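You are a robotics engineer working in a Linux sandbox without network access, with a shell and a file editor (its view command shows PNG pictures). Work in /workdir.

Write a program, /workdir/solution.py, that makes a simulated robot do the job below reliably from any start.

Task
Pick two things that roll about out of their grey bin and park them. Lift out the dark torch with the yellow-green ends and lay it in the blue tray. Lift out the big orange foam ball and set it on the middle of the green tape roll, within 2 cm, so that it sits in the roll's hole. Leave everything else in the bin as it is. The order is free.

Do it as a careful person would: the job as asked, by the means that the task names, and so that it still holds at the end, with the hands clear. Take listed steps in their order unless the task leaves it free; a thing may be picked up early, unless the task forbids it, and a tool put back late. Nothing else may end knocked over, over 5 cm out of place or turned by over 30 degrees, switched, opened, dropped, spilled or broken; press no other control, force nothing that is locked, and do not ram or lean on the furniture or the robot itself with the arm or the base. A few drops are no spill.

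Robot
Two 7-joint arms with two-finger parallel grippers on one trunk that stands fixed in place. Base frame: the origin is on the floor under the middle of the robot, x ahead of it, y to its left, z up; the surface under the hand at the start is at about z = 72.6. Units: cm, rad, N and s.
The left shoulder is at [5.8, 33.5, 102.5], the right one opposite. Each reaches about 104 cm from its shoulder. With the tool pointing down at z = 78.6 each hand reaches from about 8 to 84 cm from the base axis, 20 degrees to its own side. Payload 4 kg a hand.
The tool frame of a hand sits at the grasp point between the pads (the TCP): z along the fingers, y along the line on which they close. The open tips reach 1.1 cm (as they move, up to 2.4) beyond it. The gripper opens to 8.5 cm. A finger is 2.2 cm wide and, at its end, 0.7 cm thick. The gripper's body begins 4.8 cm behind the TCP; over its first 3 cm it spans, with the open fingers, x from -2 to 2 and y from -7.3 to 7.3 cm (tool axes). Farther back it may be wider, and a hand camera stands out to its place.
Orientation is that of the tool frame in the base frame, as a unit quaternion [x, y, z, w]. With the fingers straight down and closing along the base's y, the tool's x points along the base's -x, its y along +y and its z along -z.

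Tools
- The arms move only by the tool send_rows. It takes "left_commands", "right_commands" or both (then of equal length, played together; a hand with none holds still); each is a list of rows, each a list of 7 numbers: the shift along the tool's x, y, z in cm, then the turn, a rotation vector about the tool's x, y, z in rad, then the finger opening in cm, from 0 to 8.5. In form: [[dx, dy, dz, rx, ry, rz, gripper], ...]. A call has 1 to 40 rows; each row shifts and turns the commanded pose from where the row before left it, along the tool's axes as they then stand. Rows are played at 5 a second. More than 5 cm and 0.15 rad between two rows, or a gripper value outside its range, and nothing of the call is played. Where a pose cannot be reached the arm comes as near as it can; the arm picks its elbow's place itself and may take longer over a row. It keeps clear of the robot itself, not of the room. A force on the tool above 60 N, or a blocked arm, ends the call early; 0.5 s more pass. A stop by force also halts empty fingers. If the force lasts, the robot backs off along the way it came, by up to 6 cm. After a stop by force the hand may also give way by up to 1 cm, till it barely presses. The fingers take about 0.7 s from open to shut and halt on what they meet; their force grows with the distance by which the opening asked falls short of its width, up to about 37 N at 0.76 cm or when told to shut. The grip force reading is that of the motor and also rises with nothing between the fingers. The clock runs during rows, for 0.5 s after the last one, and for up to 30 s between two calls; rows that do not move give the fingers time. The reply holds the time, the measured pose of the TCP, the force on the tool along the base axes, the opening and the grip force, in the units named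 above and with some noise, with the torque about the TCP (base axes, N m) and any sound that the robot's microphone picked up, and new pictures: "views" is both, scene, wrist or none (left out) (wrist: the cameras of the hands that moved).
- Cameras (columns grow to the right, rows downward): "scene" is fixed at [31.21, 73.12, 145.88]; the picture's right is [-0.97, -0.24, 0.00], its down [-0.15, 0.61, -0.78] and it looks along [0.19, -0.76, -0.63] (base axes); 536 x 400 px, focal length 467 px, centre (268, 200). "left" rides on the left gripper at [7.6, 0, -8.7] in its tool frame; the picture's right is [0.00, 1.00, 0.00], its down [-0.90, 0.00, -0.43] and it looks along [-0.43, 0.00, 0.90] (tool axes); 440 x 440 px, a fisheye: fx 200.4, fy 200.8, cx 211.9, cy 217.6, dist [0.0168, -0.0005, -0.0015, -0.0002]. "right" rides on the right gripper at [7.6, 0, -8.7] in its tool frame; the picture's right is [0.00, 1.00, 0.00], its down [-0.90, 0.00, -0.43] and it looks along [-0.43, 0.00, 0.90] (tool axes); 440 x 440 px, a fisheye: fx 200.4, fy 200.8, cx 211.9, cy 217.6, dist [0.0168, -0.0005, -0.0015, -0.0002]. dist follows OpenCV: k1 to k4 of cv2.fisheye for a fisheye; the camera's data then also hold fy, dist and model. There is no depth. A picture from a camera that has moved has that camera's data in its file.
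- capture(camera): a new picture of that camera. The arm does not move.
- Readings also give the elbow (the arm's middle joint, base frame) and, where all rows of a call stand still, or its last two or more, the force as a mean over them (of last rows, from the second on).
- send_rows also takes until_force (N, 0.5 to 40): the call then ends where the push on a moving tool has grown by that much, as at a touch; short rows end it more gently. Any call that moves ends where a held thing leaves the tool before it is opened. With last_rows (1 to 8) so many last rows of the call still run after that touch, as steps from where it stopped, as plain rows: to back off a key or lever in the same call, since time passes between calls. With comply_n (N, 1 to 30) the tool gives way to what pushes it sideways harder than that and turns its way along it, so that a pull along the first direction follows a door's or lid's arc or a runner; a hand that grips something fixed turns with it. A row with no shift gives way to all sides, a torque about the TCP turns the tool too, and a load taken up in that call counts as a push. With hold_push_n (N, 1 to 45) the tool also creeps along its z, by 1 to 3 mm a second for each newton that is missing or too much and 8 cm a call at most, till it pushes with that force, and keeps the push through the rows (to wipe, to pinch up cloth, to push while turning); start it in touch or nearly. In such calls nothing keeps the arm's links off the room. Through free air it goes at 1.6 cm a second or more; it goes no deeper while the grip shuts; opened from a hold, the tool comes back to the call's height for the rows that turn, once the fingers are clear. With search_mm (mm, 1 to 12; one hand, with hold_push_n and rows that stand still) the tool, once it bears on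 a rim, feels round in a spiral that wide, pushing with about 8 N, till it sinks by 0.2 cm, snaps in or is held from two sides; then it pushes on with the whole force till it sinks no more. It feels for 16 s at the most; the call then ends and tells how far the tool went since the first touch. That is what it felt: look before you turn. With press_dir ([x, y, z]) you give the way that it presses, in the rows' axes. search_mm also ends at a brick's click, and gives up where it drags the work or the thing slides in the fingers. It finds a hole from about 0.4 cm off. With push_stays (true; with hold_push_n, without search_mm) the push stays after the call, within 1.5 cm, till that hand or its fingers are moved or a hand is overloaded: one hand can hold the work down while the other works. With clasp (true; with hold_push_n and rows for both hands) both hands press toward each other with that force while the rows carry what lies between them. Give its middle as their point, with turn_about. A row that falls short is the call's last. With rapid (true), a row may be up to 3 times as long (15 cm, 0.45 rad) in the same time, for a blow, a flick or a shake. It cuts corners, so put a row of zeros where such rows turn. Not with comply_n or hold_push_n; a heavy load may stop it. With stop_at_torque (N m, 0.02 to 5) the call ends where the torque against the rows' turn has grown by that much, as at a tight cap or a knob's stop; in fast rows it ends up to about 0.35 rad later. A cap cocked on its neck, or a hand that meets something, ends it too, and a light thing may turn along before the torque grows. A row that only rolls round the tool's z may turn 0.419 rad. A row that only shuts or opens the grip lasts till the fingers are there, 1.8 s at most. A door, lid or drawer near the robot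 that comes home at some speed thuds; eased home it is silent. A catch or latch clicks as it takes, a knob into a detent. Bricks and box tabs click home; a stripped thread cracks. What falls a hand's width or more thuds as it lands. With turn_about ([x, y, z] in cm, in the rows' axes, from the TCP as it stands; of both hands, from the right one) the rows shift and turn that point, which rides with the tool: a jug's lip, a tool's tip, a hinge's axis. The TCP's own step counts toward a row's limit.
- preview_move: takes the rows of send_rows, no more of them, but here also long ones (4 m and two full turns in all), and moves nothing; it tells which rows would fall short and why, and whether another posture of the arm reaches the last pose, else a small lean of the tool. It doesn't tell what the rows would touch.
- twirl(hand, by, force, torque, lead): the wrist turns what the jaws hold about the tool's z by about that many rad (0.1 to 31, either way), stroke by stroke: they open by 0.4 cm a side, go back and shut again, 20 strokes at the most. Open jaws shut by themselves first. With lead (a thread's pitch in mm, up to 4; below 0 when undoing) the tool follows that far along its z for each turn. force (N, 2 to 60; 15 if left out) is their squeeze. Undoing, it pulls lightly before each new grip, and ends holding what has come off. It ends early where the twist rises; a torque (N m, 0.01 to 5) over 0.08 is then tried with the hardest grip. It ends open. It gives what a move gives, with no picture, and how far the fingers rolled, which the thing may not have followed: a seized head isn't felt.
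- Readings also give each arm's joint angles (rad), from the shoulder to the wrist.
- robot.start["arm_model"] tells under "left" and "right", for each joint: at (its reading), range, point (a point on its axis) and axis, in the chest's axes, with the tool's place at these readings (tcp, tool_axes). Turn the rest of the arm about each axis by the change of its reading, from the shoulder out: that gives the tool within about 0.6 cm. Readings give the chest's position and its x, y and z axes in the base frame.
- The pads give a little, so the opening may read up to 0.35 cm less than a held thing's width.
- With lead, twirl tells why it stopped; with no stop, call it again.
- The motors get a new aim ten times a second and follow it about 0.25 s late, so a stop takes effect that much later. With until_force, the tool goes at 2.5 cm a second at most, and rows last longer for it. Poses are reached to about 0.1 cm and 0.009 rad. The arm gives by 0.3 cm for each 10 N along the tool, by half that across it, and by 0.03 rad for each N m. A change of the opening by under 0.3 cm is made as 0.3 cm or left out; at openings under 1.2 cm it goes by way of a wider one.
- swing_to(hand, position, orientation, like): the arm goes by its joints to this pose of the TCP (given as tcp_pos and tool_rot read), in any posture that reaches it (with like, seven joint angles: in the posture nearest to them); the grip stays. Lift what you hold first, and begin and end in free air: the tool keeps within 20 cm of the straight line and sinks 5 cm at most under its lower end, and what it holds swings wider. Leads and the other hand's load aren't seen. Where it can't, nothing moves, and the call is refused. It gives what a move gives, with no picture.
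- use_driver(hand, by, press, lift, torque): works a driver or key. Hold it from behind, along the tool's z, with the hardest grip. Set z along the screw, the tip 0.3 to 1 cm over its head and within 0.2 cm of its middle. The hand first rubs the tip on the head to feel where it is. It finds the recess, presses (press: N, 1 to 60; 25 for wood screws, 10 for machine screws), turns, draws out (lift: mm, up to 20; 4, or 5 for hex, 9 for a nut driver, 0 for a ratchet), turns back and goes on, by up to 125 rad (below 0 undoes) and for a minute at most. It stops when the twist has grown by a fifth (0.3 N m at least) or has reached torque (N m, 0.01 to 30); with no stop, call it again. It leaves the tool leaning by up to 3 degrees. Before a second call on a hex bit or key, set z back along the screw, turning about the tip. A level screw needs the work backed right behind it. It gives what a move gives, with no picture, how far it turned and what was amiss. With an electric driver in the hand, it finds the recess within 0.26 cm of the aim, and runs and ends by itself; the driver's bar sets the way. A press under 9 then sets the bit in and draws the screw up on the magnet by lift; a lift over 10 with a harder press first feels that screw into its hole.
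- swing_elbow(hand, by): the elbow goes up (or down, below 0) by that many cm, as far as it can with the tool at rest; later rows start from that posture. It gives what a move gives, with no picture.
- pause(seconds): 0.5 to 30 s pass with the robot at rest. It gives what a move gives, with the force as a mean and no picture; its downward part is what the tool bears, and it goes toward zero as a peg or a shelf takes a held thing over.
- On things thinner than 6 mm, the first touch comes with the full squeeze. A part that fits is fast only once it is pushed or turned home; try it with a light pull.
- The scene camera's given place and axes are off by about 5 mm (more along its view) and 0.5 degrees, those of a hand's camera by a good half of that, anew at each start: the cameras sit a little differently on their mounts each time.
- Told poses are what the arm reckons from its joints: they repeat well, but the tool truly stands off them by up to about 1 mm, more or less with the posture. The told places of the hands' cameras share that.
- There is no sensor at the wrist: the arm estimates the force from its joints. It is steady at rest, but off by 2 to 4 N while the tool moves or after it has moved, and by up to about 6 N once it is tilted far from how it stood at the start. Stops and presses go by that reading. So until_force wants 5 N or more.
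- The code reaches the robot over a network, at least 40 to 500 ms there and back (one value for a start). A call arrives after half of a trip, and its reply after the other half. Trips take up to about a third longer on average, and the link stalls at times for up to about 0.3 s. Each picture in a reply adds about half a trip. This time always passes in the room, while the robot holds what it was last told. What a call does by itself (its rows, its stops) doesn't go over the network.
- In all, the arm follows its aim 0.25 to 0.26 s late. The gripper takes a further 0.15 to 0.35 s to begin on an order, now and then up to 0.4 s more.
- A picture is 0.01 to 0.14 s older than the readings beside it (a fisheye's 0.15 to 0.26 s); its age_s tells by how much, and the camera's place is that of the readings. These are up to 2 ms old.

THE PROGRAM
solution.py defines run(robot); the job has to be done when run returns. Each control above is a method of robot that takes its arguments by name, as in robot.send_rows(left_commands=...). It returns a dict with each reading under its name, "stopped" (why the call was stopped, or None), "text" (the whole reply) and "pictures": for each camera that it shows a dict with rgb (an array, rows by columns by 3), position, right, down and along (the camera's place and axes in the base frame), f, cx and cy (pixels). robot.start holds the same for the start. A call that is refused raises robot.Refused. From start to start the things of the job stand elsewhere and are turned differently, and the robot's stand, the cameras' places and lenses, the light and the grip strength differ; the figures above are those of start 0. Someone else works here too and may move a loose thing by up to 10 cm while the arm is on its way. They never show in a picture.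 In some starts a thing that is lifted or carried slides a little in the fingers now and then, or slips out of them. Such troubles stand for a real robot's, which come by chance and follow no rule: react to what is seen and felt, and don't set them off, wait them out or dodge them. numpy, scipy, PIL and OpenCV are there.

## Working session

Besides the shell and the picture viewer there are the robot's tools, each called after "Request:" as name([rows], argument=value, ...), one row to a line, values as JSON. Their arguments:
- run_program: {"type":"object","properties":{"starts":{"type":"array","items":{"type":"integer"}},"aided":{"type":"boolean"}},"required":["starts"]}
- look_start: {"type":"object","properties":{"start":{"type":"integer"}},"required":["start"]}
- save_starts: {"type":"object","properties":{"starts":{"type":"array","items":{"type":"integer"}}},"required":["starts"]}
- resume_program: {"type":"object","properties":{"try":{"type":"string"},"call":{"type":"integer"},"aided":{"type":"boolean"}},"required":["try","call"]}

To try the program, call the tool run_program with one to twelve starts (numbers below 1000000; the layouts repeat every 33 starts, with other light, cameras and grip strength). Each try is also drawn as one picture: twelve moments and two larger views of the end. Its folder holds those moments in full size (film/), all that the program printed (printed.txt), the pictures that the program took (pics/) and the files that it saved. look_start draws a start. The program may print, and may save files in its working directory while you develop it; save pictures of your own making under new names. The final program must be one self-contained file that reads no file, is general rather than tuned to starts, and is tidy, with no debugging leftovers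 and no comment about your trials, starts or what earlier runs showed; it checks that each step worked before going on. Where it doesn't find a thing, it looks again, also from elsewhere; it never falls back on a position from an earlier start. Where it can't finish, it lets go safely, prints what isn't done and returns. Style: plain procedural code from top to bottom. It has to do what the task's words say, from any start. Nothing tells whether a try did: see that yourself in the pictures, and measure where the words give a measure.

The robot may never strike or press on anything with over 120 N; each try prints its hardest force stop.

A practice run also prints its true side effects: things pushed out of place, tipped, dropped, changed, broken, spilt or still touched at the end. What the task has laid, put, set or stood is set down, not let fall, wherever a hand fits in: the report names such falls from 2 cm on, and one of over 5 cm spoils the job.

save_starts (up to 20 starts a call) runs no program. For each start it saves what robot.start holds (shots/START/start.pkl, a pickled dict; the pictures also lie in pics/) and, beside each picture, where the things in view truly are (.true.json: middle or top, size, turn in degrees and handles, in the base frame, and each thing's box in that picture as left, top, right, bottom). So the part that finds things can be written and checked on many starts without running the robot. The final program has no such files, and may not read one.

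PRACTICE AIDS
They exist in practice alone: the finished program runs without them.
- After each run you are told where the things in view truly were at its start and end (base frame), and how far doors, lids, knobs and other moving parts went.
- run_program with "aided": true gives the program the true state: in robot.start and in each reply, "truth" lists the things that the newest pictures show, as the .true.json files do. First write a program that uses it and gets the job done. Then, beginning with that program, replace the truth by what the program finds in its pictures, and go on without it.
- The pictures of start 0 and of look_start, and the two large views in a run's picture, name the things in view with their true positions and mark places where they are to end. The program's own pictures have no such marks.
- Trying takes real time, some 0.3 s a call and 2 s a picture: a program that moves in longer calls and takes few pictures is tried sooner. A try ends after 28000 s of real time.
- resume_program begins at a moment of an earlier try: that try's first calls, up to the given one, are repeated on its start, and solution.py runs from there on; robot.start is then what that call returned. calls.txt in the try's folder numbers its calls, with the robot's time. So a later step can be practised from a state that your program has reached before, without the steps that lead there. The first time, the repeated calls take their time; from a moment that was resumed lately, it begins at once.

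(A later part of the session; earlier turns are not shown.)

Request:
run_program(starts=[66,68,70,72,74,75,76,78,80,82,84,88], aided=true)

```text
start 66: the program ran to its end; ended at 249 s after 133 calls; force stops 0; side effects: none; picture: runs/012_start66/film.png
truly, at the start (base frame, cm): torch middle [70.7, 18.0, 75.3], turned -4.0 degrees; sorting tray middle [34.3, 12.3, 74.0], turned -105.0 degrees; big foam ball middle [83.9, -18.1, 76.3], turned -6.0 degrees; insulating tape middle [42.6, -9.7, 72.9], turned -45.0 degrees; stacking cup middle [62.0, -13.0, 75.1], turned -90.0 degrees; long toy block middle [72.5, -14.5, 74.5], turned -75.0 degrees; pill bottle lid middle [58.3, 9.5, 77.7], turned 110.0 degrees; sleeved eraser middle [66.5, -1.5, 73.6], turned -40.0 degrees; toy block middle [58.4, 18.2, 74.5], turned -62.0 degrees; pill bottle middle [58.3, 9.5, 75.5], turned 110.0 degrees; torch button middle [72.8, 17.2, 77.3], slid to -0.0 (shut 0.0, open 0.2); marker cap middle [78.9, -7.2, 73.9], turned 158.0 degrees; long toy block middle [58.0, -49.0, 73.5], turned -65.0 degrees; marker middle [80.9, -2.5, 73.7], turned 158.0 degrees
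truly, at the end (base frame, cm): torch middle [34.0, 12.0, 74.7], turned -24.0 degrees; sorting tray middle [34.4, 12.2, 74.0], turned -105.0 degrees; big foam ball middle [42.6, -9.7, 76.7], turned 147.0 degrees; insulating tape middle [42.6, -9.7, 72.9], turned -45.0 degrees; clip box middle [55.5, -57.2, 73.3], turned -10.0 degrees; long toy block middle [58.0, -49.0, 73.5], turned -65.0 degrees; kitchen scale tare button middle [56.4, -77.0, 73.9], slid to -0.0 (shut 0.0, open 0.2); kitchen scale middle [65.0, -71.5, 72.9], turned -90.0 degrees
truly, parts that move: torch button slides from 0 (shut) to 2 (open) mm: -0 at the start, -0 to -0 on the way, -0 at the end; kitchen scale tare button slides from 0 (shut) to 2 (open) mm: -0 at the start, -0 to -0 on the way, -0 at the end; tape measure tab slides from 0 (shut) to 110 (open) mm: -0 at the start, -0 to -0 on the way, -0 at the end; peg jaw turns from 0 (shut) to 22 (open) degrees: -0 at the start, -0 to -0 on the way, -0 at the end
The torch is not in the fingers.
The ball is not in the fingers.
The ball is not in the fingers.
Done: the torch rests at the tray.
Done: the ball rests at the roll.

start 68: the program ran to its end; ended at 157 s after 98 calls; force stops 0; side effects: block yellow was pushed out of place; picture: runs/012_start68/film.png
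truly, at the start (base frame, cm): torch middle [70.7, 23.0, 75.3], turned -4.0 degrees; sorting tray middle [37.5, 15.7, 74.0], turned 11.0 degrees; big foam ball middle [89.2, -9.9, 76.3], turned 153.0 degrees; insulating tape middle [37.2, -19.4, 72.9], turned -43.0 degrees; stacking cup middle [62.0, -8.0, 75.1], turned -90.0 degrees; long toy block middle [58.0, -44.0, 73.5], turned -65.0 degrees; long toy block middle [72.5, -9.5, 74.5], turned -75.0 degrees; eraser middle [61.2, 92.4, 73.8], turned -10.0 degrees; felt pen cap middle [57.7, 97.3, 73.7], turned 172.0 degrees; sleeved eraser middle [66.5, 3.5, 73.6], turned -40.0 degrees; clip box middle [55.5, -52.2, 73.3], turned -10.0 degrees; checker board middle [72.5, -45.0, 72.5], turned -86.0 degrees
truly, at the end (base frame, cm): torch middle [37.2, 15.7, 74.7], turned -69.0 degrees; sorting tray middle [37.5, 15.6, 74.0], turned 11.0 degrees; big foam ball middle [37.2, -19.3, 76.7], turned 167.0 degrees; insulating tape middle [37.2, -19.3, 72.9], turned -43.0 degrees; clip box middle [55.5, -52.2, 73.3], turned -10.0 degrees; long toy block middle [58.0, -44.0, 73.5], turned -65.0 degrees; kitchen scale tare button middle [56.4, -72.0, 73.9], slid to -0.0 (shut 0.0, open 0.2); kitchen scale middle [65.0, -66.5, 72.9], turned -90.0 degrees
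truly, parts that move: kitchen scale tare button slides from 0 (shut) to 2 (open) mm: -0 at the start, -0 to -0 on the way, -0 at the end; torch button slides from 0 (shut) to 2 (open) mm: -0 at the start, -0 to -0 on the way, -0 at the end; tape measure tab slides from 0 (shut) to 110 (open) mm: -0 at the start, -0 to -0 on the way, -0 at the end; peg jaw turns from 0 (shut) to 22 (open) degrees: -0 at the start, -0 to -0 on the way, -0 at the end; SCAN button slides from 0 (shut) to 2 (open) mm: -0 at the start, -0 to -0 on the way, -0 at the end
The ball is not in the fingers.
Done: the torch rests at the tray.
Done: the ball rests at the roll.

start 70: the program ran to its end; ended at 193 s after 105 calls; force stops 0; side effects: none; picture: runs/012_start70/film.png
truly, at the start (base frame, cm): torch middle [65.7, 18.0, 75.3], turned -4.0 degrees; sorting tray middle [32.5, 29.0, 74.0], turned 90.0 degrees; big foam ball middle [82.8, -17.2, 76.3], turned 31.0 degrees; insulating tape middle [27.6, -34.5, 72.9], turned 180.0 degrees; pill bottle lid middle [53.3, 9.5, 77.7], turned 110.0 degrees; pill bottle middle [53.3, 9.5, 75.5], turned 110.0 degrees; toy block middle [53.4, 18.2, 74.5], turned -62.0 degrees; stacking cup middle [57.0, -13.0, 75.1], turned -90.0 degrees; sleeved eraser middle [61.5, -1.5, 73.6], turned -40.0 degrees; long toy block middle [67.5, -14.5, 74.5], turned -75.0 degrees
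truly, at the end (base frame, cm): torch middle [32.2, 29.1, 74.7], turned 40.0 degrees; sorting tray middle [32.5, 29.0, 74.0], turned 90.0 degrees; big foam ball middle [27.5, -34.4, 76.7], turned 1.0 degrees; insulating tape middle [27.5, -34.4, 72.9], turned -180.0 degrees; clip box middle [50.5, -57.2, 73.3], turned -10.0 degrees; long toy block middle [53.0, -49.0, 73.5], turned -65.0 degrees; torch button middle [34.3, 30.1, 76.7], slid to -0.0 (shut 0.0, open 0.2); kitchen scale tare button middle [51.4, -77.0, 73.9], slid to -0.0 (shut 0.0, open 0.2); kitchen scale middle [60.0, -71.5, 72.9], turned -90.0 degrees; checker board middle [67.5, -50.0, 72.5], turned -86.0 degrees
truly, parts that move: kitchen scale tare button slides from 0 (shut) to 2 (open) mm: -0 at the start, -0 to -0 on the way, -0 at the end; tape measure tab slides from 0 (shut) to 110 (open) mm: -0 at the start, -0 to -0 on the way, -0 at the end; torch button slides from 0 (shut) to 2 (open) mm: -0 at the start, -0 to -0 on the way, -0 at the end; peg jaw turns from 0 (shut) to 22 (open) degrees: -0 at the start, -0 to -0 on the way, -0 at the end
The ball is not in the fingers.
Done: the torch rests at the tray.
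Done: the ball rests at the roll.

start 72: the program ran to its end; ended at 273 s after 153 calls; force stops 0; side effects: torch was dropped, not set down; torch was let fall 10 cm into its place; picture: runs/012_start72/film.png
truly, at the start (base frame, cm): torch middle [65.7, 23.0, 75.3], turned -4.0 degrees; sorting tray middle [32.7, 13.0, 74.0], turned 106.0 degrees; big foam ball middle [75.6, -12.3, 76.3], turned 29.0 degrees; insulating tape middle [28.8, -24.2, 72.9], turned 109.0 degrees; pill bottle lid middle [53.3, 14.5, 77.7], turned 110.0 degrees; toy block middle [53.4, 23.2, 74.5], turned -62.0 degrees; stacking cup middle [57.0, -8.0, 75.1], turned -90.0 degrees; pill bottle middle [53.3, 14.5, 75.5], turned 110.0 degrees; torch button middle [67.8, 22.2, 77.3], slid to -0.0 (shut 0.0, open 0.2); long toy block middle [67.5, -9.5, 74.5], turned -75.0 degrees; long toy block middle [53.0, -44.0, 73.5], turned -65.0 degrees; sleeved eraser middle [61.5, 3.5, 73.6], turned -40.0 degrees; marker cap middle [73.9, -2.2, 73.9], turned 158.0 degrees; checker board middle [67.5, -45.0, 72.5], turned -86.0 degrees; clip box middle [50.5, -52.2, 73.3], turned -10.0 degrees; small eraser middle [78.4, 25.3, 73.7], turned -86.0 degrees
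truly, at the end (base frame, cm): torch middle [74.5, 24.8, 81.5], turned -108.0 degrees; sorting tray middle [32.7, 13.0, 74.0], turned 106.0 degrees; big foam ball middle [28.8, -24.2, 76.7], turned 6.0 degrees; insulating tape middle [28.8, -24.2, 72.9], turned 109.0 degrees; clip box middle [50.5, -52.2, 73.3], turned -10.0 degrees; long toy block middle [53.0, -44.0, 73.5], turned -65.0 degrees; kitchen scale tare button middle [51.4, -72.0, 73.9], slid to -0.0 (shut 0.0, open 0.2); kitchen scale middle [60.0, -66.5, 72.9], turned -90.0 degrees; checker board middle [67.5, -45.0, 72.5], turned -86.0 degrees; toy block middle [53.4, 23.2, 74.5], turned -62.0 degrees
truly, parts that move: torch button slides from 0 (shut) to 2 (open) mm: -0 at the start, -0 to -0 on the way, -0 at the end; kitchen scale tare button slides from 0 (shut) to 2 (open) mm: -0 at the start, -0 to -0 on the way, -0 at the end; tape measure tab slides from 0 (shut) to 110 (open) mm: -0 at the start, -0 to -0 on the way, -0 at the end; peg jaw turns from 0 (shut) to 22 (open) degrees: -0 at the start, -0 to -0 on the way, -0 at the end
The torch is not in the fingers.
Not done: the torch is not at the tray.
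Done: the ball rests at the roll.

start 74: the program ran to its end; ended at 124 s after 77 calls; force stops 0; side effects: torch was let fall 5 cm into its place; picture: runs/012_start74/film.png
truly, at the start (base frame, cm): torch middle [65.7, 18.0, 75.3], turned -4.0 degrees; sorting tray middle [30.6, 6.9, 74.0], turned -21.0 degrees; big foam ball middle [75.9, -16.4, 76.3], turned 108.0 degrees; insulating tape middle [37.4, -22.9, 72.9], turned -105.0 degrees; pill bottle lid middle [53.3, 9.5, 77.7], turned 110.0 degrees; pill bottle middle [53.3, 9.5, 75.5], turned 110.0 degrees; toy block middle [53.4, 18.2, 74.5], turned -62.0 degrees; sleeved eraser middle [61.5, -1.5, 73.6], turned -40.0 degrees; stacking cup middle [57.0, -13.0, 75.1], turned -90.0 degrees; small eraser middle [78.4, 20.3, 73.7], turned -86.0 degrees; tape measure middle [81.6, 11.9, 74.9], turned -10.0 degrees; marker middle [75.9, -2.5, 73.7], turned 158.0 degrees; small pale toy block middle [81.7, 20.1, 74.3], turned -82.0 degrees; long toy block middle [67.5, -14.5, 74.5], turned -75.0 degrees; marker cap middle [73.9, -7.2, 73.9], turned 158.0 degrees; long toy block middle [53.0, -49.0, 73.5], turned -65.0 degrees
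truly, at the end (base frame, cm): torch middle [30.1, 6.8, 74.7], turned -93.0 degrees; sorting tray middle [30.6, 6.9, 74.0], turned -21.0 degrees; big foam ball middle [37.4, -22.8, 76.7], turned 156.0 degrees; insulating tape middle [37.4, -22.8, 72.9], turned -105.0 degrees; clip box middle [50.5, -57.2, 73.3], turned -10.0 degrees; long toy block middle [53.0, -49.0, 73.5], turned -65.0 degrees; kitchen scale tare button middle [51.4, -77.0, 73.9], slid to -0.0 (shut 0.0, open 0.2); kitchen scale middle [60.0, -71.5, 72.9], turned -90.0 degrees; checker board middle [67.5, -50.0, 72.5], turned -86.0 degrees
truly, parts that move: kitchen scale tare button slides from 0 (shut) to 2 (open) mm: -0 at the start, -0 to -0 on the way, -0 at the end; tape measure tab slides from 0 (shut) to 110 (open) mm: -0 at the start, -0 to -0 on the way, -0 at the end; torch button slides from 0 (shut) to 2 (open) mm: -0 at the start, -0 to -0 on the way, -0 at the end; peg jaw turns from 0 (shut) to 22 (open) degrees: -0 at the start, -0 to -0 on the way, -0 at the end
The torch is not in the fingers.
Done: the torch rests at the tray.
Done: the ball rests at the roll.

start 75: the program ran to its end; ended at 166 s after 94 calls; force stops 0; side effects: none; picture: runs/012_start75/film.png
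truly, at the start (base frame, cm): torch middle [70.7, 23.0, 75.3], turned -4.0 degrees; sorting tray middle [34.3, 18.8, 74.0], turned 70.0 degrees; big foam ball middle [92.0, -11.8, 76.3], turned -141.0 degrees; insulating tape middle [42.6, -10.7, 72.9], turned 119.0 degrees; stacking cup middle [62.0, -8.0, 75.1], turned -90.0 degrees; long toy block middle [72.5, -9.5, 74.5], turned -75.0 degrees; sleeved eraser middle [66.5, 3.5, 73.6], turned -40.0 degrees; pill bottle lid middle [58.3, 14.5, 77.7], turned 110.0 degrees; long toy block middle [58.0, -44.0, 73.5], turned -65.0 degrees; pill bottle middle [58.3, 14.5, 75.5], turned 110.0 degrees; marker cap middle [78.9, -2.2, 73.9], turned 158.0 degrees; eraser middle [61.2, 92.4, 73.8], turned -10.0 degrees; felt pen cap middle [57.7, 97.3, 73.7], turned 172.0 degrees; marker middle [80.9, 2.5, 73.7], turned 158.0 degrees
truly, at the end (base frame, cm): torch middle [34.3, 18.8, 74.7], turned 0.0 degrees; sorting tray middle [34.3, 18.9, 74.0], turned 70.0 degrees; big foam ball middle [42.5, -10.7, 76.7], turned -160.0 degrees; insulating tape middle [42.5, -10.7, 72.9], turned 119.0 degrees; clip box middle [55.5, -52.2, 73.3], turned -10.0 degrees; long toy block middle [58.0, -44.0, 73.5], turned -65.0 degrees; kitchen scale tare button middle [56.4, -72.0, 73.9], slid to -0.0 (shut 0.0, open 0.2); kitchen scale middle [65.0, -66.5, 72.9], turned -90.0 degrees; torch button middle [36.5, 18.2, 76.7], slid to -0.0 (shut 0.0, open 0.2)
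truly, parts that move: kitchen scale tare button slides from 0 (shut) to 2 (open) mm: -0 at the start, -0 to -0 on the way, -0 at the end; torch button slides from 0 (shut) to 2 (open) mm: -0 at the start, -0 to -0 on the way, -0 at the end; tape measure tab slides from 0 (shut) to 110 (open) mm: -0 at the start, -0 to -0 on the way, -0 at the end; peg jaw turns from 0 (shut) to 22 (open) degrees: -0 at the start, -0 to -0 on the way, -0 at the end
Done: the torch rests at the tray.
Done: the ball rests at the roll.

start 76: the program ran to its end; ended at 243 s after 149 calls; force stops 0; side effects: none; picture: runs/012_start76/film.png
truly, at the start (base frame, cm): torch middle [65.7, 18.0, 75.3], turned -4.0 degrees; sorting tray middle [31.1, 36.8, 74.0], turned -7.0 degrees; big foam ball middle [83.6, -15.1, 76.3], turned 132.0 degrees; insulating tape middle [34.4, 4.8, 72.9], turned 7.0 degrees; toy block middle [53.4, 18.2, 74.5], turned -62.0 degrees; stacking cup middle [57.0, -13.0, 75.1], turned -90.0 degrees; pill bottle lid middle [53.3, 9.5, 77.7], turned 110.0 degrees; sleeved eraser middle [61.5, -1.5, 73.6], turned -40.0 degrees; pill bottle middle [53.3, 9.5, 75.5], turned 110.0 degrees; long toy block middle [67.5, -14.5, 74.5], turned -75.0 degrees; small eraser middle [78.4, 20.3, 73.7], turned -86.0 degrees; marker cap middle [73.9, -7.2, 73.9], turned 158.0 degrees
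truly, at the end (base frame, cm): torch middle [31.0, 36.5, 74.7], turned 94.0 degrees; sorting tray middle [31.1, 36.8, 74.0], turned -7.0 degrees; big foam ball middle [34.5, 4.9, 76.7], turned 130.0 degrees; insulating tape middle [34.5, 4.9, 72.9], turned 7.0 degrees; torch button middle [31.4, 38.7, 76.7], slid to -0.0 (shut 0.0, open 0.2); clip box middle [50.5, -57.2, 73.3], turned -10.0 degrees; long toy block middle [53.0, -49.0, 73.5], turned -65.0 degrees; kitchen scale tare button middle [51.4, -77.0, 73.9], slid to -0.0 (shut 0.0, open 0.2); kitchen scale middle [60.0, -71.5, 72.9], turned -90.0 degrees; checker board middle [67.5, -50.0, 72.5], turned -86.0 degrees
truly, parts that move: kitchen scale tare button slides from 0 (shut) to 2 (open) mm: -0 at the start, -0 to -0 on the way, -0 at the end; torch button slides from 0 (shut) to 2 (open) mm: -0 at the start, -0 to -0 on the way, -0 at the end; tape measure tab slides from 0 (shut) to 110 (open) mm: -0 at the start, -0 to -0 on the way, -0 at the end; peg jaw turns from 0 (shut) to 22 (open) degrees: -0 at the start, -0 to -0 on the way, -0 at the end
The ball is not in the fingers.
Done: the torch rests at the tray.
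Done: the ball rests at the roll.

start 78: the program ran to its end; ended at 133 s after 85 calls; force stops 0; side effects: none; picture: runs/012_start78/film.png
truly, at the start (base frame, cm): torch middle [65.7, 18.0, 75.3], turned -4.0 degrees; sorting tray middle [31.5, 28.3, 74.0], turned 83.0 degrees; big foam ball middle [81.7, -15.5, 76.3], turned -63.0 degrees; insulating tape middle [38.8, -7.8, 72.9], turned 75.0 degrees; stacking cup middle [57.0, -13.0, 75.1], turned -90.0 degrees; toy block middle [53.4, 18.2, 74.5], turned -62.0 degrees; sleeved eraser middle [61.5, -1.5, 73.6], turned -40.0 degrees; long toy block middle [67.5, -14.5, 74.5], turned -75.0 degrees; pill bottle lid middle [53.3, 9.5, 77.7], turned 110.0 degrees; pill bottle middle [53.3, 9.5, 75.5], turned 110.0 degrees; marker cap middle [73.9, -7.2, 73.9], turned 158.0 degrees; marker middle [75.9, -2.5, 73.7], turned 158.0 degrees; small eraser middle [78.4, 20.3, 73.7], turned -86.0 degrees; small pale toy block middle [81.7, 20.1, 74.3], turned -82.0 degrees; peg jaw middle [85.3, 1.9, 73.4], turned to -0.0 degrees (shut 0.0, open 22.0); tape measure middle [81.5, 11.9, 74.9], turned -10.0 degrees
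truly, at the end (base frame, cm): torch middle [31.2, 28.5, 74.7], turned 34.0 degrees; sorting tray middle [31.5, 28.3, 74.0], turned 83.0 degrees; big foam ball middle [38.8, -7.7, 76.7], turned -39.0 degrees; insulating tape middle [38.8, -7.7, 72.9], turned 75.0 degrees; clip box middle [50.5, -57.2, 73.3], turned -10.0 degrees; long toy block middle [53.0, -49.0, 73.5], turned -65.0 degrees; torch button middle [33.4, 29.2, 76.7], slid to -0.0 (shut 0.0, open 0.2); kitchen scale tare button middle [51.4, -77.0, 73.9], slid to -0.0 (shut 0.0, open 0.2); kitchen scale middle [60.0, -71.5, 72.9], turned -90.0 degrees; checker board middle [67.5, -50.0, 72.5], turned -86.0 degrees
truly, parts that move: peg jaw turns from 0 (shut) to 22 (open) degrees: -0 at the start, -0 to -0 on the way, -0 at the end; kitchen scale tare button slides from 0 (shut) to 2 (open) mm: -0 at the start, -0 to -0 on the way, -0 at the end; tape measure tab slides from 0 (shut) to 110 (open) mm: -0 at the start, -0 to -0 on the way, -0 at the end; torch button slides from 0 (shut) to 2 (open) mm: -0 at the start, -0 to -0 on the way, -0 at the end
Done: the torch rests at the tray.
Done: the ball rests at the roll.

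start 80: the program ran to its end; ended at 220 s after 130 calls; force stops 0; side effects: none; picture: runs/012_start80/film.png
truly, at the start (base frame, cm): torch middle [65.7, 23.0, 75.3], turned -4.0 degrees; sorting tray middle [34.1, 12.1, 74.0], turned -12.0 degrees; big foam ball middle [86.2, -11.4, 76.3], turned -81.0 degrees; insulating tape middle [42.5, -28.8, 72.9], turned -151.0 degrees; pill bottle lid middle [53.3, 14.5, 77.7], turned 110.0 degrees; toy block middle [53.4, 23.2, 74.5], turned -62.0 degrees; pill bottle middle [53.3, 14.5, 75.5], turned 110.0 degrees; stacking cup middle [57.0, -8.0, 75.1], turned -90.0 degrees; sleeved eraser middle [61.5, 3.5, 73.6], turned -40.0 degrees; long toy block middle [67.5, -9.5, 74.5], turned -75.0 degrees; small eraser middle [78.4, 25.3, 73.7], turned -86.0 degrees; tape measure middle [81.6, 16.9, 74.9], turned -10.0 degrees; long toy block middle [53.0, -44.0, 73.5], turned -65.0 degrees; small pale toy block middle [81.7, 25.1, 74.3], turned -82.0 degrees; marker middle [75.9, 2.5, 73.7], turned 158.0 degrees; marker cap middle [73.9, -2.2, 73.9], turned 158.0 degrees
truly, at the end (base frame, cm): torch middle [34.1, 11.6, 74.7], turned 68.0 degrees; sorting tray middle [34.0, 12.2, 74.0], turned -12.0 degrees; big foam ball middle [42.4, -28.7, 76.7], turned -76.0 degrees; insulating tape middle [42.4, -28.7, 72.9], turned -151.0 degrees; clip box middle [50.5, -52.2, 73.3], turned -10.0 degrees; long toy block middle [53.0, -44.0, 73.5], turned -65.0 degrees; kitchen scale tare button middle [51.4, -72.0, 73.9], slid to -0.0 (shut 0.0, open 0.2); kitchen scale middle [60.0, -66.5, 72.9], turned -90.0 degrees; checker board middle [67.5, -45.0, 72.5], turned -86.0 degrees; toy block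 middle [53.4, 23.2, 74.5], turned -62.0 degrees
truly, parts that move: kitchen scale tare button slides from 0 (shut) to 2 (open) mm: -0 at the start, -0 to -0 on the way, -0 at the end; tape measure tab slides from 0 (shut) to 110 (open) mm: -0 at the start, -0 to -0 on the way, -0 at the end; torch button slides from 0 (shut) to 2 (open) mm: -0 at the start, -0 to -0 on the way, -0 at the end; peg jaw turns from 0 (shut) to 22 (open) degrees: -0 at the start, -0 to -0 on the way, -0 at the end
Done: the torch rests at the tray.
Done: the ball rests at the roll.

start 82: the program ran to its end; ended at 224 s after 133 calls; force stops 0; side effects: none; picture: runs/012_start82/film.png
truly, at the start (base frame, cm): torch middle [65.7, 18.0, 75.3], turned -4.0 degrees; sorting tray middle [32.8, 25.5, 74.0], turned 27.0 degrees; big foam ball middle [80.3, -15.5, 76.3], turned 16.0 degrees; insulating tape middle [40.5, -12.4, 72.9], turned 92.0 degrees; stacking cup middle [57.0, -13.0, 75.1], turned -90.0 degrees; long toy block middle [67.5, -14.5, 74.5], turned -75.0 degrees; sleeved eraser middle [61.5, -1.5, 73.6], turned -40.0 degrees; toy block middle [53.4, 18.2, 74.5], turned -62.0 degrees; pill bottle lid middle [53.3, 9.5, 77.7], turned 110.0 degrees; marker cap middle [73.9, -7.2, 73.9], turned 158.0 degrees; pill bottle middle [53.3, 9.5, 75.5], turned 110.0 degrees; long toy block middle [53.0, -49.0, 73.5], turned -65.0 degrees; marker middle [75.9, -2.5, 73.7], turned 158.0 degrees; checker board middle [67.5, -50.0, 72.5], turned -86.0 degrees
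truly, at the end (base frame, cm): torch middle [32.8, 25.6, 74.7], turned -63.0 degrees; sorting tray middle [32.9, 25.5, 74.0], turned 27.0 degrees; big foam ball middle [40.5, -12.4, 76.7], turned 27.0 degrees; insulating tape middle [40.5, -12.4, 72.9], turned 92.0 degrees; clip box middle [50.5, -57.2, 73.3], turned -10.0 degrees; long toy block middle [53.0, -49.0, 73.5], turned -65.0 degrees; kitchen scale tare button middle [51.4, -77.0, 73.9], slid to -0.0 (shut 0.0, open 0.2); kitchen scale middle [60.0, -71.5, 72.9], turned -90.0 degrees; torch button middle [33.2, 23.3, 76.7], slid to -0.0 (shut 0.0, open 0.2); checker board middle [67.5, -50.0, 72.5], turned -86.0 degrees
truly, parts that move: kitchen scale tare button slides from 0 (shut) to 2 (open) mm: -0 at the start, -0 to -0 on the way, -0 at the end; torch button slides from 0 (shut) to 2 (open) mm: -0 at the start, -0 to -0 on the way, -0 at the end; tape measure tab slides from 0 (shut) to 110 (open) mm: -0 at the start, -0 to -0 on the way, -0 at the end; peg jaw turns from 0 (shut) to 22 (open) degrees: -0 at the start, -0 to -0 on the way, -0 at the end
Done: the torch rests at the tray.
Done: the ball rests at the roll.

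start 84: the program ran to its end; ended at 158 s after 84 calls; force stops 0; side effects: none; picture: runs/012_start84/film.png
truly, at the start (base frame, cm): torch middle [70.7, 23.0, 75.3], turned -4.0 degrees; sorting tray middle [38.5, 36.0, 74.0], turned -157.0 degrees; big foam ball middle [87.8, -9.8, 76.3], turned -150.0 degrees; insulating tape middle [33.4, -27.1, 72.9], turned 94.0 degrees; stacking cup middle [62.0, -8.0, 75.1], turned -90.0 degrees; pill bottle lid middle [58.3, 14.5, 77.7], turned 110.0 degrees; long toy block middle [72.5, -9.5, 74.5], turned -75.0 degrees; toy block middle [58.4, 23.2, 74.5], turned -62.0 degrees; sleeved eraser middle [66.5, 3.5, 73.6], turned -40.0 degrees; pill bottle middle [58.3, 14.5, 75.5], turned 110.0 degrees; marker cap middle [78.9, -2.2, 73.9], turned 158.0 degrees; marker middle [80.9, 2.5, 73.7], turned 158.0 degrees; long toy block middle [58.0, -44.0, 73.5], turned -65.0 degrees
truly, at the end (base frame, cm): torch middle [38.6, 36.1, 74.7], turned -47.0 degrees; sorting tray middle [38.5, 36.0, 74.0], turned -157.0 degrees; big foam ball middle [33.4, -27.0, 76.7], turned -131.0 degrees; insulating tape middle [33.4, -27.0, 72.9], turned 94.0 degrees; torch button middle [39.7, 34.1, 76.7], slid to -0.0 (shut 0.0, open 0.2); clip box middle [55.5, -52.2, 73.3], turned -10.0 degrees; long toy block middle [58.0, -44.0, 73.5], turned -65.0 degrees; kitchen scale tare button middle [56.4, -72.0, 73.9], slid to -0.0 (shut 0.0, open 0.2); kitchen scale middle [65.0, -66.5, 72.9], turned -90.0 degrees
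truly, parts that move: torch button slides from 0 (shut) to 2 (open) mm: -0 at the start, -0 to -0 on the way, -0 at the end; kitchen scale tare button slides from 0 (shut) to 2 (open) mm: -0 at the start, -0 to -0 on the way, -0 at the end; tape measure tab slides from 0 (shut) to 110 (open) mm: -0 at the start, -0 to -0 on the way, -0 at the end; peg jaw turns from 0 (shut) to 22 (open) degrees: -0 at the start, -0 to -0 on the way, -0 at the end
Done: the torch rests at the tray.
Done: the ball rests at the roll.

start 88: the program ran to its end; ended at 190 s after 107 calls; force stops 0; side effects: none; picture: runs/012_start88/film.png
truly, at the start (base frame, cm): torch middle [70.7, 18.0, 75.3], turned -4.0 degrees; sorting tray middle [36.4, 26.8, 74.0], turned 135.0 degrees; big foam ball middle [89.0, -14.8, 76.3], turned -91.0 degrees; insulating tape middle [46.5, -32.3, 72.9], turned 106.0 degrees; pill bottle lid middle [58.3, 9.5, 77.7], turned 110.0 degrees; toy block middle [58.4, 18.2, 74.5], turned -62.0 degrees; pill bottle middle [58.3, 9.5, 75.5], turned 110.0 degrees; stacking cup middle [62.0, -13.0, 75.1], turned -90.0 degrees; sleeved eraser middle [66.5, -1.5, 73.6], turned -40.0 degrees; long toy block middle [72.5, -14.5, 74.5], turned -75.0 degrees; small eraser middle [83.4, 20.3, 73.7], turned -86.0 degrees; tape measure middle [86.6, 11.9, 74.9], turned -10.0 degrees; marker middle [80.9, -2.5, 73.7], turned 158.0 degrees
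truly, at the end (base frame, cm): torch middle [35.9, 27.0, 74.7], turned 35.0 degrees; sorting tray middle [36.4, 26.8, 74.0], turned 135.0 degrees; big foam ball middle [46.5, -32.4, 76.7], turned -75.0 degrees; insulating tape middle [46.5, -32.4, 72.9], turned 106.0 degrees; clip box middle [55.5, -57.2, 73.3], turned -10.0 degrees; long toy block middle [58.0, -49.0, 73.5], turned -65.0 degrees; torch button middle [38.1, 27.8, 76.7], slid to -0.0 (shut 0.0, open 0.2); kitchen scale tare button middle [56.4, -77.0, 73.9], slid to -0.0 (shut 0.0, open 0.2); kitchen scale middle [65.0, -71.5, 72.9], turned -90.0 degrees
truly, parts that move: torch button slides from 0 (shut) to 2 (open) mm: -0 at the start, -0 to -0 on the way, -0 at the end; tape measure tab slides from 0 (shut) to 110 (open) mm: -0 at the start, -0 to -0 on the way, -0 at the end; peg jaw turns from 0 (shut) to 22 (open) degrees: -0 at the start, -0 to -0 on the way, -0 at the end; kitchen scale tare button slides from 0 (shut) to 2 (open) mm: -0 at the start, -0 to -0 on the way, -0 at the end
The ball is no longer between the fingers.
Done: the torch rests at the tray.
Done: the ball rests at the roll.
```

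```bash
cd /workdir && grep -n -A60 FAULT runs/012_start68/log.txt | cut -c1-200 | head -90
```

```text
63:FAULT 2 ball gate
64-t94 r [76.87 -9.98 93.   -0.   -0.64  0.27] F [-0.5, 0.7, 0.8] w 4.0 0.1 heard: thud
65-attempt failed
66-t95 r [76.87 -9.98 92.99 -0.   -0.64  0.27] F [-0.6, 0.6, 0.9] w 4.0 0.1
67-t97 r [ 69.2   -9.99 103.03   0.09  -0.23   0.18] F [0.5, 1.5, 0.2] w 4.0 0.0
68-   #18 right ball [ 94.41 -13.08  76.3    0.     0.  ] (1.0, 1.0, 1.0) truth [94.4, -13.2, 76.3] 177.0
69-   bin [75.77  5.88 84.5   0.    0.  ] (0.49, 0.84, 1.0)
70-   plan ball [ 93.62 -13.    77.2   -0.08  -0.72   0.72] cost 3.80 opening 8.5 reach 70.8
71-t99 r [ 69.21 -10.01 103.     0.09  -0.23   0.18] F [0.4, 1.6, 0.1] w 8.53 0.0
72-t102 r [ 79.7  -11.53  93.02  -0.08  -0.72   0.72] F [-1.0, 1.3, 3.7] w 8.53 0.1
73-   #19 right ball [ 94.53 -13.17  76.3    0.     0.  ] (1.0, 1.0, 1.0) truth [94.4, -13.2, 76.3] 177.0
74-   plan ball [ 93.74 -13.08  77.2   -0.08  -0.72   0.72] cost 4.02 opening 8.5 reach 70.9
75-t110 r [ 90.13 -12.79  81.28  -0.09  -0.72   0.72] F [-2.1, 1.4, 1.6] w 8.53 0.1
76-   #20 right ball [ 94.5  -13.14  76.3    0.     0.  ] (1.0, 1.0, 1.0) truth [94.4, -13.2, 76.3] 177.0
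77-t114 r [ 93.79 -13.02  77.26  -0.08  -0.72   0.72] F [-0.8, 2.7, 1.8] w 8.53 0.1
78-   #21 right ball [ 94.49 -13.09  76.3    0.     0.  ] (1.0, 1.0, 1.0) truth [94.4, -13.2, 76.3] 177.0
79-t117 r [ 93.79 -13.03  77.24  -0.08  -0.72   0.72] F [-0.9, 2.7, 1.7] w 4.67 19.5
80-   in hand [ 0.31 -0.12 -0.61  0.    0.  ] 0.72 1.0 pose [ 94.85 -13.27  75.73   0.42  -0.27] truth [94.7, -13.2, 76.0] 177.0
81-t119 r [ 93.7  -12.99  81.72  -0.08  -0.72   0.72] F [-0.5, 0.9, -0.9] w 4.67 18.5
82-   in hand [ 0.    0.01 -0.1   0.    0.  ] 0.72 1.0 pose [ 94.79 -13.26  80.14   0.42  -0.27] truth [94.6, -13.2, 80.4] 177.0
83-t122 r [ 79.79 -11.53  92.94  -0.08  -0.72   0.71] F [1.2, 1.6, 0.2] w 4.67 18.2
84-   in hand [ 0.02  0.01 -0.09  0.    0.  ] 0.72 1.0 pose [ 80.91 -11.84  91.29   0.41  -0.27] truth [80.7, -11.7, 91.7] 176.0
85-   plan roll [ 37.39 -19.52  78.76  -0.    -0.     0.41] cost 0.00 opening 8.5 reach 34.9
86-t127 r [ 37.45 -19.63  92.9    0.    -0.     0.41] F [-0.2, 2.4, 0.0] w 4.67 18.6
87-   in hand [-0.43 -0.14  0.34  0.    0.  ] 0.72 1.0 pose [ 36.77 -19.89  91.24   0.41  -0.85] truth [36.8, -19.8, 91.5] 167.0
88-   #25 right roll [ 37.27 -19.38  73.9    0.     0.  ] (1.0, 0.98, 1.0) truth [37.2, -19.4, 72.9] -43.0
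89-   plan roll [ 37.95 -19.09  78.42  -0.    -0.     0.41] cost 0.01 opening 8.5 reach 35.5
90-t132 r [ 37.96 -19.09  84.43  -0.    -0.     0.41] F [-3.0, 1.4, 1.6] w 4.67 18.4
91-   in hand [0.02 0.13 0.1  0.   0.  ] 0.72 0.97 pose [ 37.32 -19.26  82.87   0.41  -0.85] truth [37.3, -19.3, 83.0] 167.0
92-   #26 right roll [ 37.15 -19.47  73.9    0.     0.  ] (0.52, 0.97, 1.0) truth [37.2, -19.4, 72.9] -43.0
93-t138 r [ 37.67 -19.18  78.13   0.     0.     0.41] F [-0.6, 0.7, 1.6] w 4.67 18.6
94-   touch at -0.18909415898320958
95-   in hand [-0.01  0.05 -0.14  0.    0.  ] 0.72 1.0 pose [ 37.05 -19.39  76.43   0.41  -0.85] truth [37.1, -19.4, 76.8] 167.0
96-   #27 right roll [ 36.85 -19.52  73.9    0.     0.  ] (0.2, 0.73, 1.0) truth [37.2, -19.4, 72.9] -43.0
97-t141 r [ 37.67 -19.18  78.12   0.     0.     0.41] F [-0.7, 0.8, 2.2] w 8.53 0.0
98-t143 r [ 37.71 -19.21  83.1    0.     0.     0.41] F [-1.5, 1.5, 0.0] w 8.53 0.0
99-t145 r [ 37.66 -19.2   93.02   0.     0.     0.41] F [-1.7, 0.7, 0.1] w 8.53 0.2
100-t147 r [ 33.19 -37.49  94.08  -0.     0.    -0.08] F [-0.1, 1.7, -0.5] w 8.53 0.2
101-   #28 right ball [ 37.16 -19.65  76.76   0.     0.  ] (1.0, 1.0, 1.0) truth [37.2, -19.3, 76.7] 167.0
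102-t149 r [ 37.95 -55.02 101.97   0.    -0.    -0.3 ] F [-0.5, 2.2, -0.2] w 8.53 0.0
103-t153 l [32.06 15.02 94.04  0.    0.   -0.29] F [0.2, 0.6, -1.2] w 6.03 0.0
104-   #29 left torch [37.55 15.03 74.6  -1.21  0.04] (1.0, 0.81, 1.0) truth [37.2, 15.7, 74.7] -69.0
105-   #29 left tray [37.9  15.14 76.   -1.37  0.  ] (1.0, 1.0, 1.0) truth [37.5, 15.6, 74.0] 11.0
106-t157 l [ 38.16  55.09 101.78  -0.01  -0.     0.3 ] F [0.5, 0.2, -0.7] w 6.03 0.0
107-   move left to [ 38.   55.  102.    0.   -0.    0.3] miss [ 0.16  0.09 -0.22 -0.01 -0.   -0.  ]
```

View /workdir/runs/012_start68/film.png

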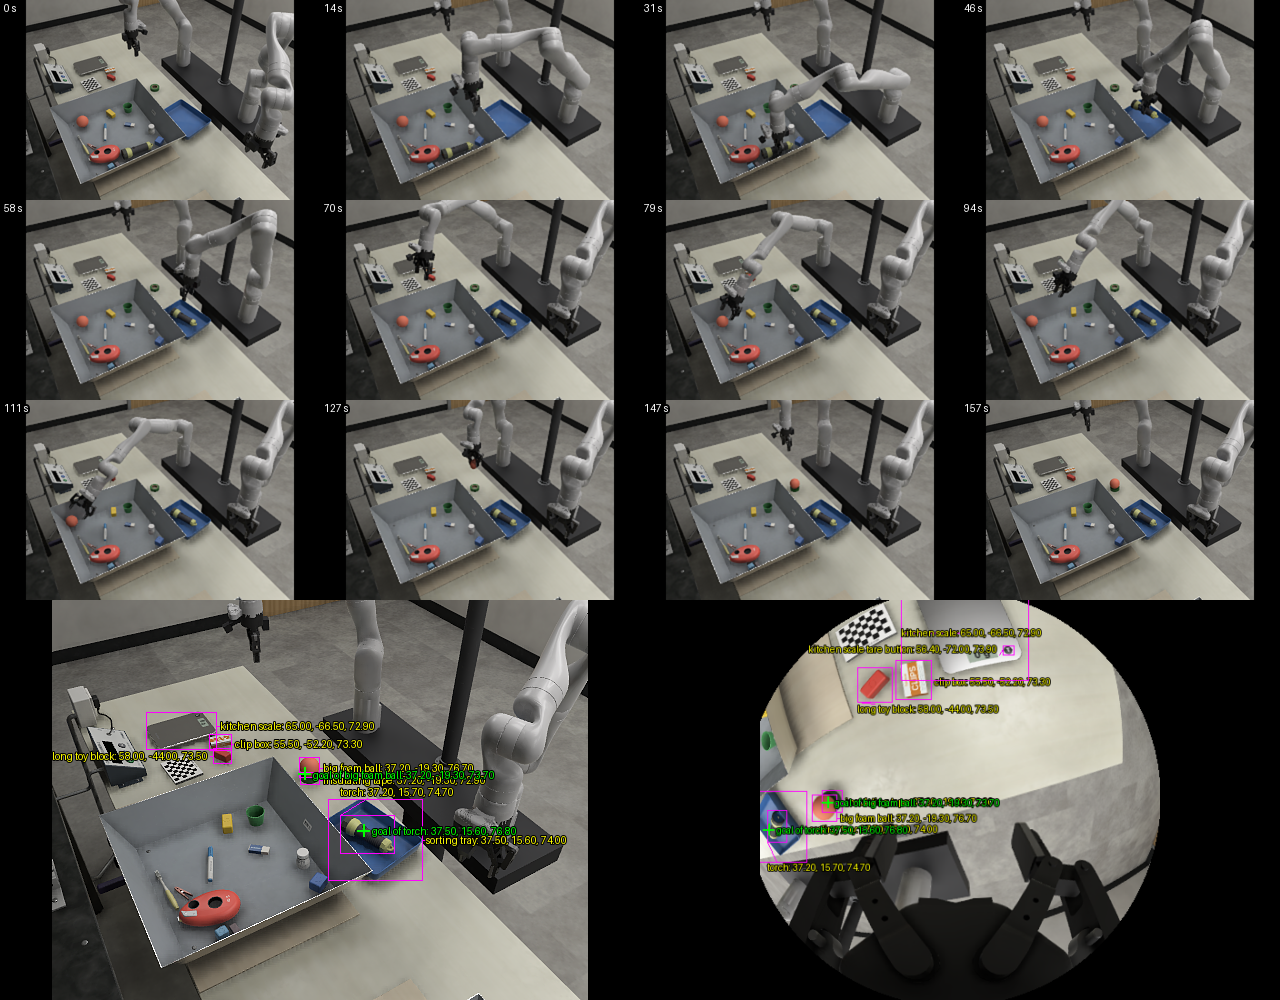

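View /workdir/runs/012_start72/film.png

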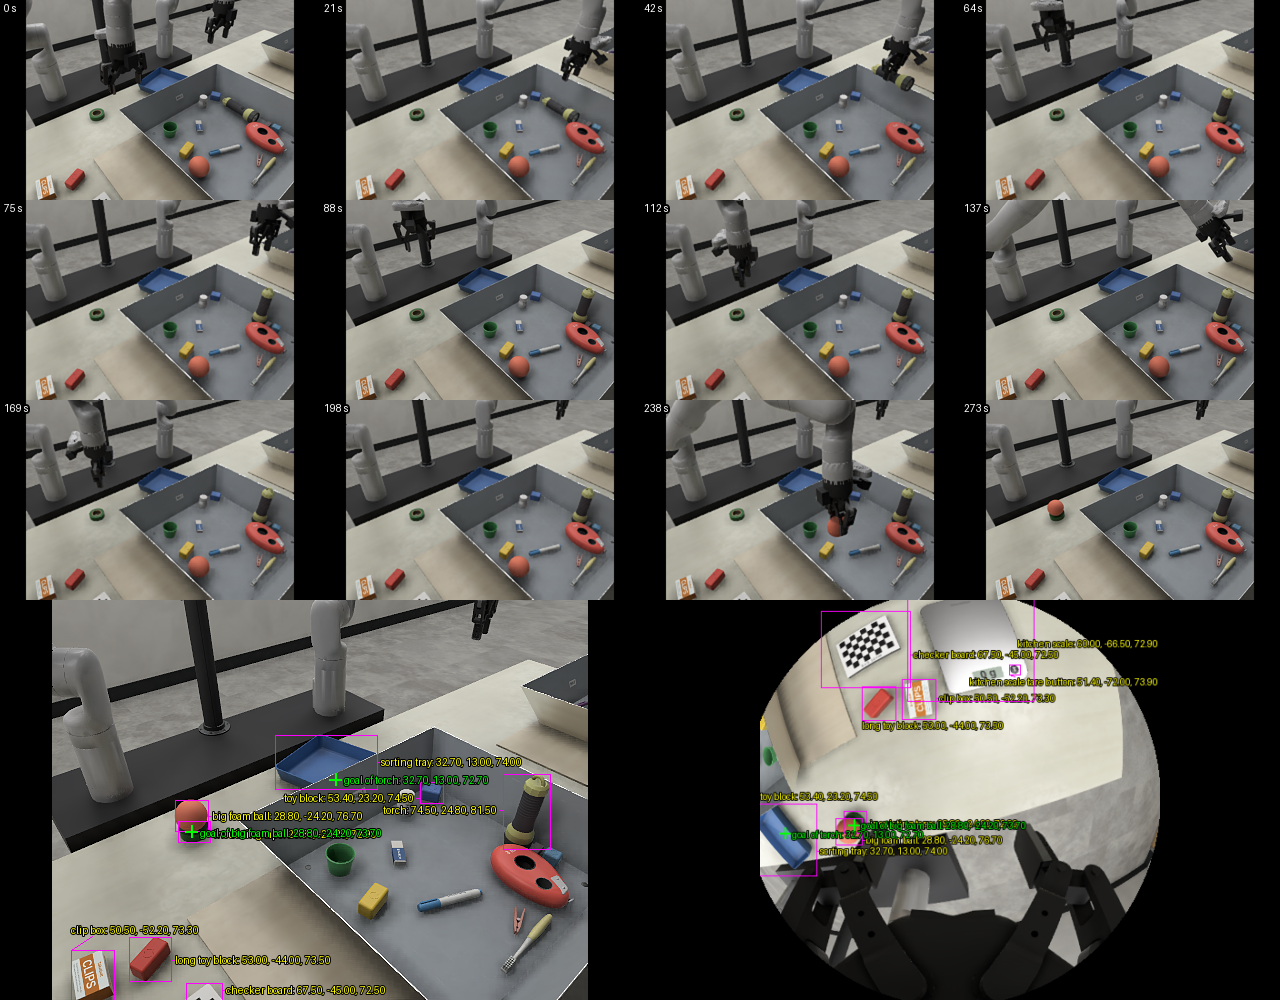

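```bash
cd /workdir && grep -n -B8 -A75 FAULT runs/012_start72/log.txt | cut -c1-200 | head -100
```

```text
16-   #3 left torch [66.36 23.01 75.3  -0.07  0.04] (1.0, 1.0, 1.0) truth [65.7, 23.0, 75.3] -4.0
17-t33 l [65.9  23.01 76.17  0.    0.06 -0.07] F [-2.4, -1.1, 2.0] w 6.05 0.1
18-   #4 left torch [66.37 22.98 75.3  -0.07  0.04] (1.0, 1.0, 1.0) truth [65.7, 23.0, 75.3] -4.0
19-t36 l [65.86 23.   76.21  0.    0.06 -0.08] F [-2.5, -1.4, 2.5] w 3.67 29.1
20-   in hand [-0.14  0.06 -0.16  0.    0.  ] 1.0 1.0 pose [66.22 23.02 75.14 -0.07  0.04] truth [65.6, 23.0, 75.3] -4.0
21-t39 l [65.84 23.04 80.64  0.    0.06 -0.08] F [0.7, 1.2, -0.7] w 3.67 28.1
22-   in hand [ 0.02  0.09 -0.02  0.    0.  ] 1.0 1.0 pose [66.22 23.1  79.54 -0.07  0.04] truth [65.6, 23.0, 79.7] -4.0
23-t42 l [66.79 22.94 92.98  0.01  0.06 -0.07] F [-0.6, -0.9, -0.2] w 3.65 27.8
24:FAULT 6 torch gate
25-t45 l [66.79 22.93 93.02  0.01  0.06 -0.07] F [0.3, -1.4, 0.6] w 2.04 0.0 heard: thud
26-attempt failed
27-t46 l [66.79 22.93 93.02  0.01  0.06 -0.07] F [0.3, -1.3, 0.7] w 2.04 0.1
28-t49 l [ 59.11  22.92 102.99   0.     0.    -0.09] F [-1.2, -1.5, 0.2] w 2.04 0.0
29-   #7 left torch [ 34.35 -19.27  74.3    0.71   0.04] (0.49, 0.83, 1.0) truth [74.5, 24.8, 81.5] -108.0
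30-   bin [70.97  6.   84.5   0.    0.  ] (0.54, 0.82, 1.0)
31-   plan torch [ 33.87 -19.69  75.18   0.03  -0.03  -2.43] cost 1.00 opening 6.0 reach 60.0
32-t53 l [ 59.14  22.92 102.97   0.     0.    -0.09] F [-1.2, -1.6, 0.2] w 6.05 0.1
33-t58 l [ 33.2  -20.1   93.03   0.03  -0.03  -2.43] F [0.7, -0.4, 0.3] w 6.05 0.1
34-   #8 left torch None  truth [74.5, 24.8, 81.5] -108.0
35-t64 l [ 30.09 -19.26 103.09  -0.    -0.    -0.57] F [0.2, -1.4, -0.8] w 6.05 0.1
36-   #9 left torch None  truth [74.5, 24.8, 81.5] -108.0
37-   #10 scene torch [69.72 31.63 74.3   2.24  0.04] (0.41, 0.67, 1.0) truth [74.5, 24.8, 81.5] -108.0
38-t70 l [ 61.68  31.65 103.02   0.     0.    -0.01] F [0.3, -2.3, 2.7] w 6.05 0.1
39-   #11 left torch [75.41 24.45 75.3  -0.93  1.38] (0.78, 0.86, 0.85) truth [74.5, 24.8, 81.5] -108.0
40-attempt failed
41-t74 l [ 67.38  24.4  103.01  -0.01  -0.1   -0.07] F [0.0, 0.6, 0.1] w 6.05 0.1
42-   #12 left torch [ 33.98 -19.03  74.3    0.81   0.08] (0.41, 1.0, 0.85) truth [74.5, 24.8, 81.5] -108.0
43-   bin [70.94  6.1  84.5   0.01  0.  ] (0.58, 0.8, 1.0)
44-   plan torch [ 33.67 -19.53  75.14   0.08   0.12  -2.32] cost 2.43 opening 6.0 reach 63.4
45-t81 l [ 35.66 -20.96  93.25   0.08   0.12  -2.32] F [-1.3, 0.1, 1.7] w 6.05 0.1
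46-   move left to [ 35.76 -20.97  93.     0.08   0.12  -2.32] miss [-0.1   0.01  0.25  0.   -0.   -0.  ]
47-   #13 left torch None  truth [74.5, 24.8, 81.5] -108.0
48-t87 l [ 30.05 -18.93 103.02  -0.     0.01  -0.57] F [0.2, 0.5, -0.3] w 6.05 0.0
49-   #14 left torch None  truth [74.5, 24.8, 81.5] -108.0
50-   #15 scene torch [70.09 32.15 74.3   2.13  0.04] (0.41, 0.73, 1.0) truth [74.5, 24.8, 81.5] -108.0
51-t93 l [ 62.01  32.22 103.09  -0.     0.    -0.01] F [-0.4, 0.4, 2.3] w 6.05 0.1
52-   #16 left torch [75.42 24.21 75.3  -0.94  1.38] (0.81, 0.87, 0.85) truth [74.5, 24.8, 81.5] -108.0
53-   plan torch [74.4  24.3  75.99 -0.   -0.65 -0.22] cost 9.65 opening 4.6 reach 50.5
54-t96 l [ 62.01  32.19 103.12   0.    -0.    -0.01] F [-0.4, 0.5, 2.4] w 4.63 0.1
55-t100 l [61.57 24.29 93.04 -0.   -0.65 -0.22] F [0.7, 0.4, 0.4] w 4.63 0.0
56-   #17 left torch None  truth [74.5, 24.8, 81.5] -108.0
57-t104 l [ 67.54  24.14 102.96  -0.02  -0.1   -0.08] F [-1.0, 0.3, 0.5] w 4.63 0.2
58-   #18 left torch [ 33.8  -19.56  74.3    0.75   0.17] (0.41, 1.0, 0.85) truth [74.5, 24.8, 81.5] -108.0
59-   plan torch [ 33.45 -20.    75.4    0.03   0.07  -2.38] cost 4.24 opening 6.0 reach 61.6
60-t107 l [ 67.53  24.15 102.96  -0.02  -0.1   -0.08] F [-0.9, 0.4, 0.4] w 6.05 0.1
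61-t112 l [ 34.86 -20.54  92.92   0.03   0.07  -2.38] F [-0.3, -1.8, 0.9] w 6.05 0.0
62-   move left to [ 34.69 -20.49  93.     0.03   0.07  -2.38] miss [ 0.17 -0.05 -0.08  0.    0.    0.  ]
63-   #19 left torch None  truth [74.5, 24.8, 81.5] -108.0
64-t118 l [ 29.96 -19.63 103.06  -0.    -0.    -0.57] F [0.3, 1.0, 0.6] w 6.05 0.0
65-   #20 left torch [72.35 -9.39 75.3   3.22  0.04] (0.54, 0.65, 1.0) truth [74.5, 24.8, 81.5] -108.0
66-   plan torch [72.55 -9.37 76.08  0.04 -0.46  0.08] cost 1.51 opening 6.0 reach 68.5
67-t123 l [64.18 -9.89 93.03  0.04 -0.46  0.08] F [0.8, 0.6, 0.6] w 6.05 0.0
68-   move left to [ 64.2  -10.06  93.     0.04  -0.46   0.08] miss [-0.02  0.17  0.03  0.   -0.    0.  ]
69-   #21 left torch [78.19 30.12 74.3   0.77  0.04] (0.41, 0.73, 1.0) truth [74.5, 24.8, 81.5] -108.0
70-attempt failed
71-t129 l [ 37.71  54.87 101.97   0.    -0.     0.3 ] F [0.8, 1.3, 3.5] w 6.05 0.1
72-   move left to [ 38.   55.  102.    0.   -0.    0.3] miss [-0.29 -0.13 -0.03  0.   -0.   -0.  ]
73-t136 r [ 70.04  25.05 102.98   0.54  -0.59   0.37] F [1.2, 0.0, 0.2] w 8.52 0.2
74-   move right to [ 70.19  25.   103.     0.54  -0.59   0.37] miss [-0.15  0.05 -0.02 -0.    0.   -0.  ]
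75-   #22 right torch None  truth [74.5, 24.8, 81.5] -108.0
76-   #23 scene torch [69.86 31.54 74.3   2.24  0.04] (0.41, 0.67, 1.0) truth [74.5, 24.8, 81.5] -108.0
77-t140 r [ 61.86  25.01 103.03   0.47  -0.45   0.41] F [1.4, 0.5, -0.9] w 8.52 0.0
78-   #24 right torch [75.57 25.06 75.3   0.13  1.33] (0.89, 0.85, 0.85) truth [74.5, 24.8, 81.5] -108.0
79-   bin [70.89  6.09 84.5   0.01  0.  ] (0.51, 0.93, 1.0)
80-   plan torch [74.71 24.16 75.85  0.61 -0.5   0.68] cost 9.21 opening 6.0 reach 68.2
81-t144 r [ 61.88  25.   103.02   0.47  -0.45   0.41] F [1.4, 0.4, -0.9] w 6.05 0.0
82-t146 r [63.78 10.88 92.94  0.61 -0.5   0.68] F [0.2, 0.1, 0.0] w 6.05 0.1
83-   #25 right torch [77.82 29.22 75.09  0.83  0.37] (0.41, 0.87, 0.85) truth [74.5, 24.8, 81.5] -108.0
84-attempt failed
85-t150 r [ 69.83  25.1  103.05   0.54  -0.59   0.37] F [2.1, -0.6, 0.0] w 6.05 0.1
86-   #26 right torch [72.9  30.24 77.05 -0.98  0.35] (0.35, 0.85, 0.85) truth [74.5, 24.8, 81.5] -108.0
87-   bin [70.86  6.08 84.5   0.01  0.  ] (0.5, 0.93, 1.0)
88-attempt failed
89-t158 r [ 37.68 -54.94 102.18  -0.     0.    -0.3 ] F [0.7, -0.3, 0.2] w 6.05 0.1
90-   move right to [ 38.  -55.  102.   -0.   -0.   -0.3] miss [-0.32  0.06  0.18  0.    0.    0.  ]
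91-t162 l [ 64.91  30.31 102.99   0.     0.    -0.02] F [0.4, -1.8, 1.8] w 6.05 0.0
92-   #27 left torch [ 32.14 -20.23  74.3    0.89   0.48] (1.0, 0.95, 0.85) truth [74.5, 24.8, 81.5] -108.0
93-   bin [70.97  6.1  84.5   0.    0.  ] (0.53, 0.8, 1.0)
94-   plan torch [ 31.94 -20.71  75.21   0.06   0.11  -2.18] cost 2.81 opening 6.0 reach 62.9
95-t169 l [ 34.03 -21.79  93.02   0.06   0.11  -2.18] F [-0.1, 0.7, 0.9] w 6.05 0.1
96-   #28 left torch None  truth [74.5, 24.8, 81.5] -108.0
97-t174 l [ 30.04 -20.18 103.02  -0.     0.    -0.57] F [0.2, 0.2, 1.6] w 6.05 0.1
98-   #29 left torch None  truth [74.5, 24.8, 81.5] -108.0
99-   #30 scene torch [70.12 32.13 74.3   2.12  0.04] (0.41, 0.73, 1.0) truth [74.5, 24.8, 81.5] -108.0
```

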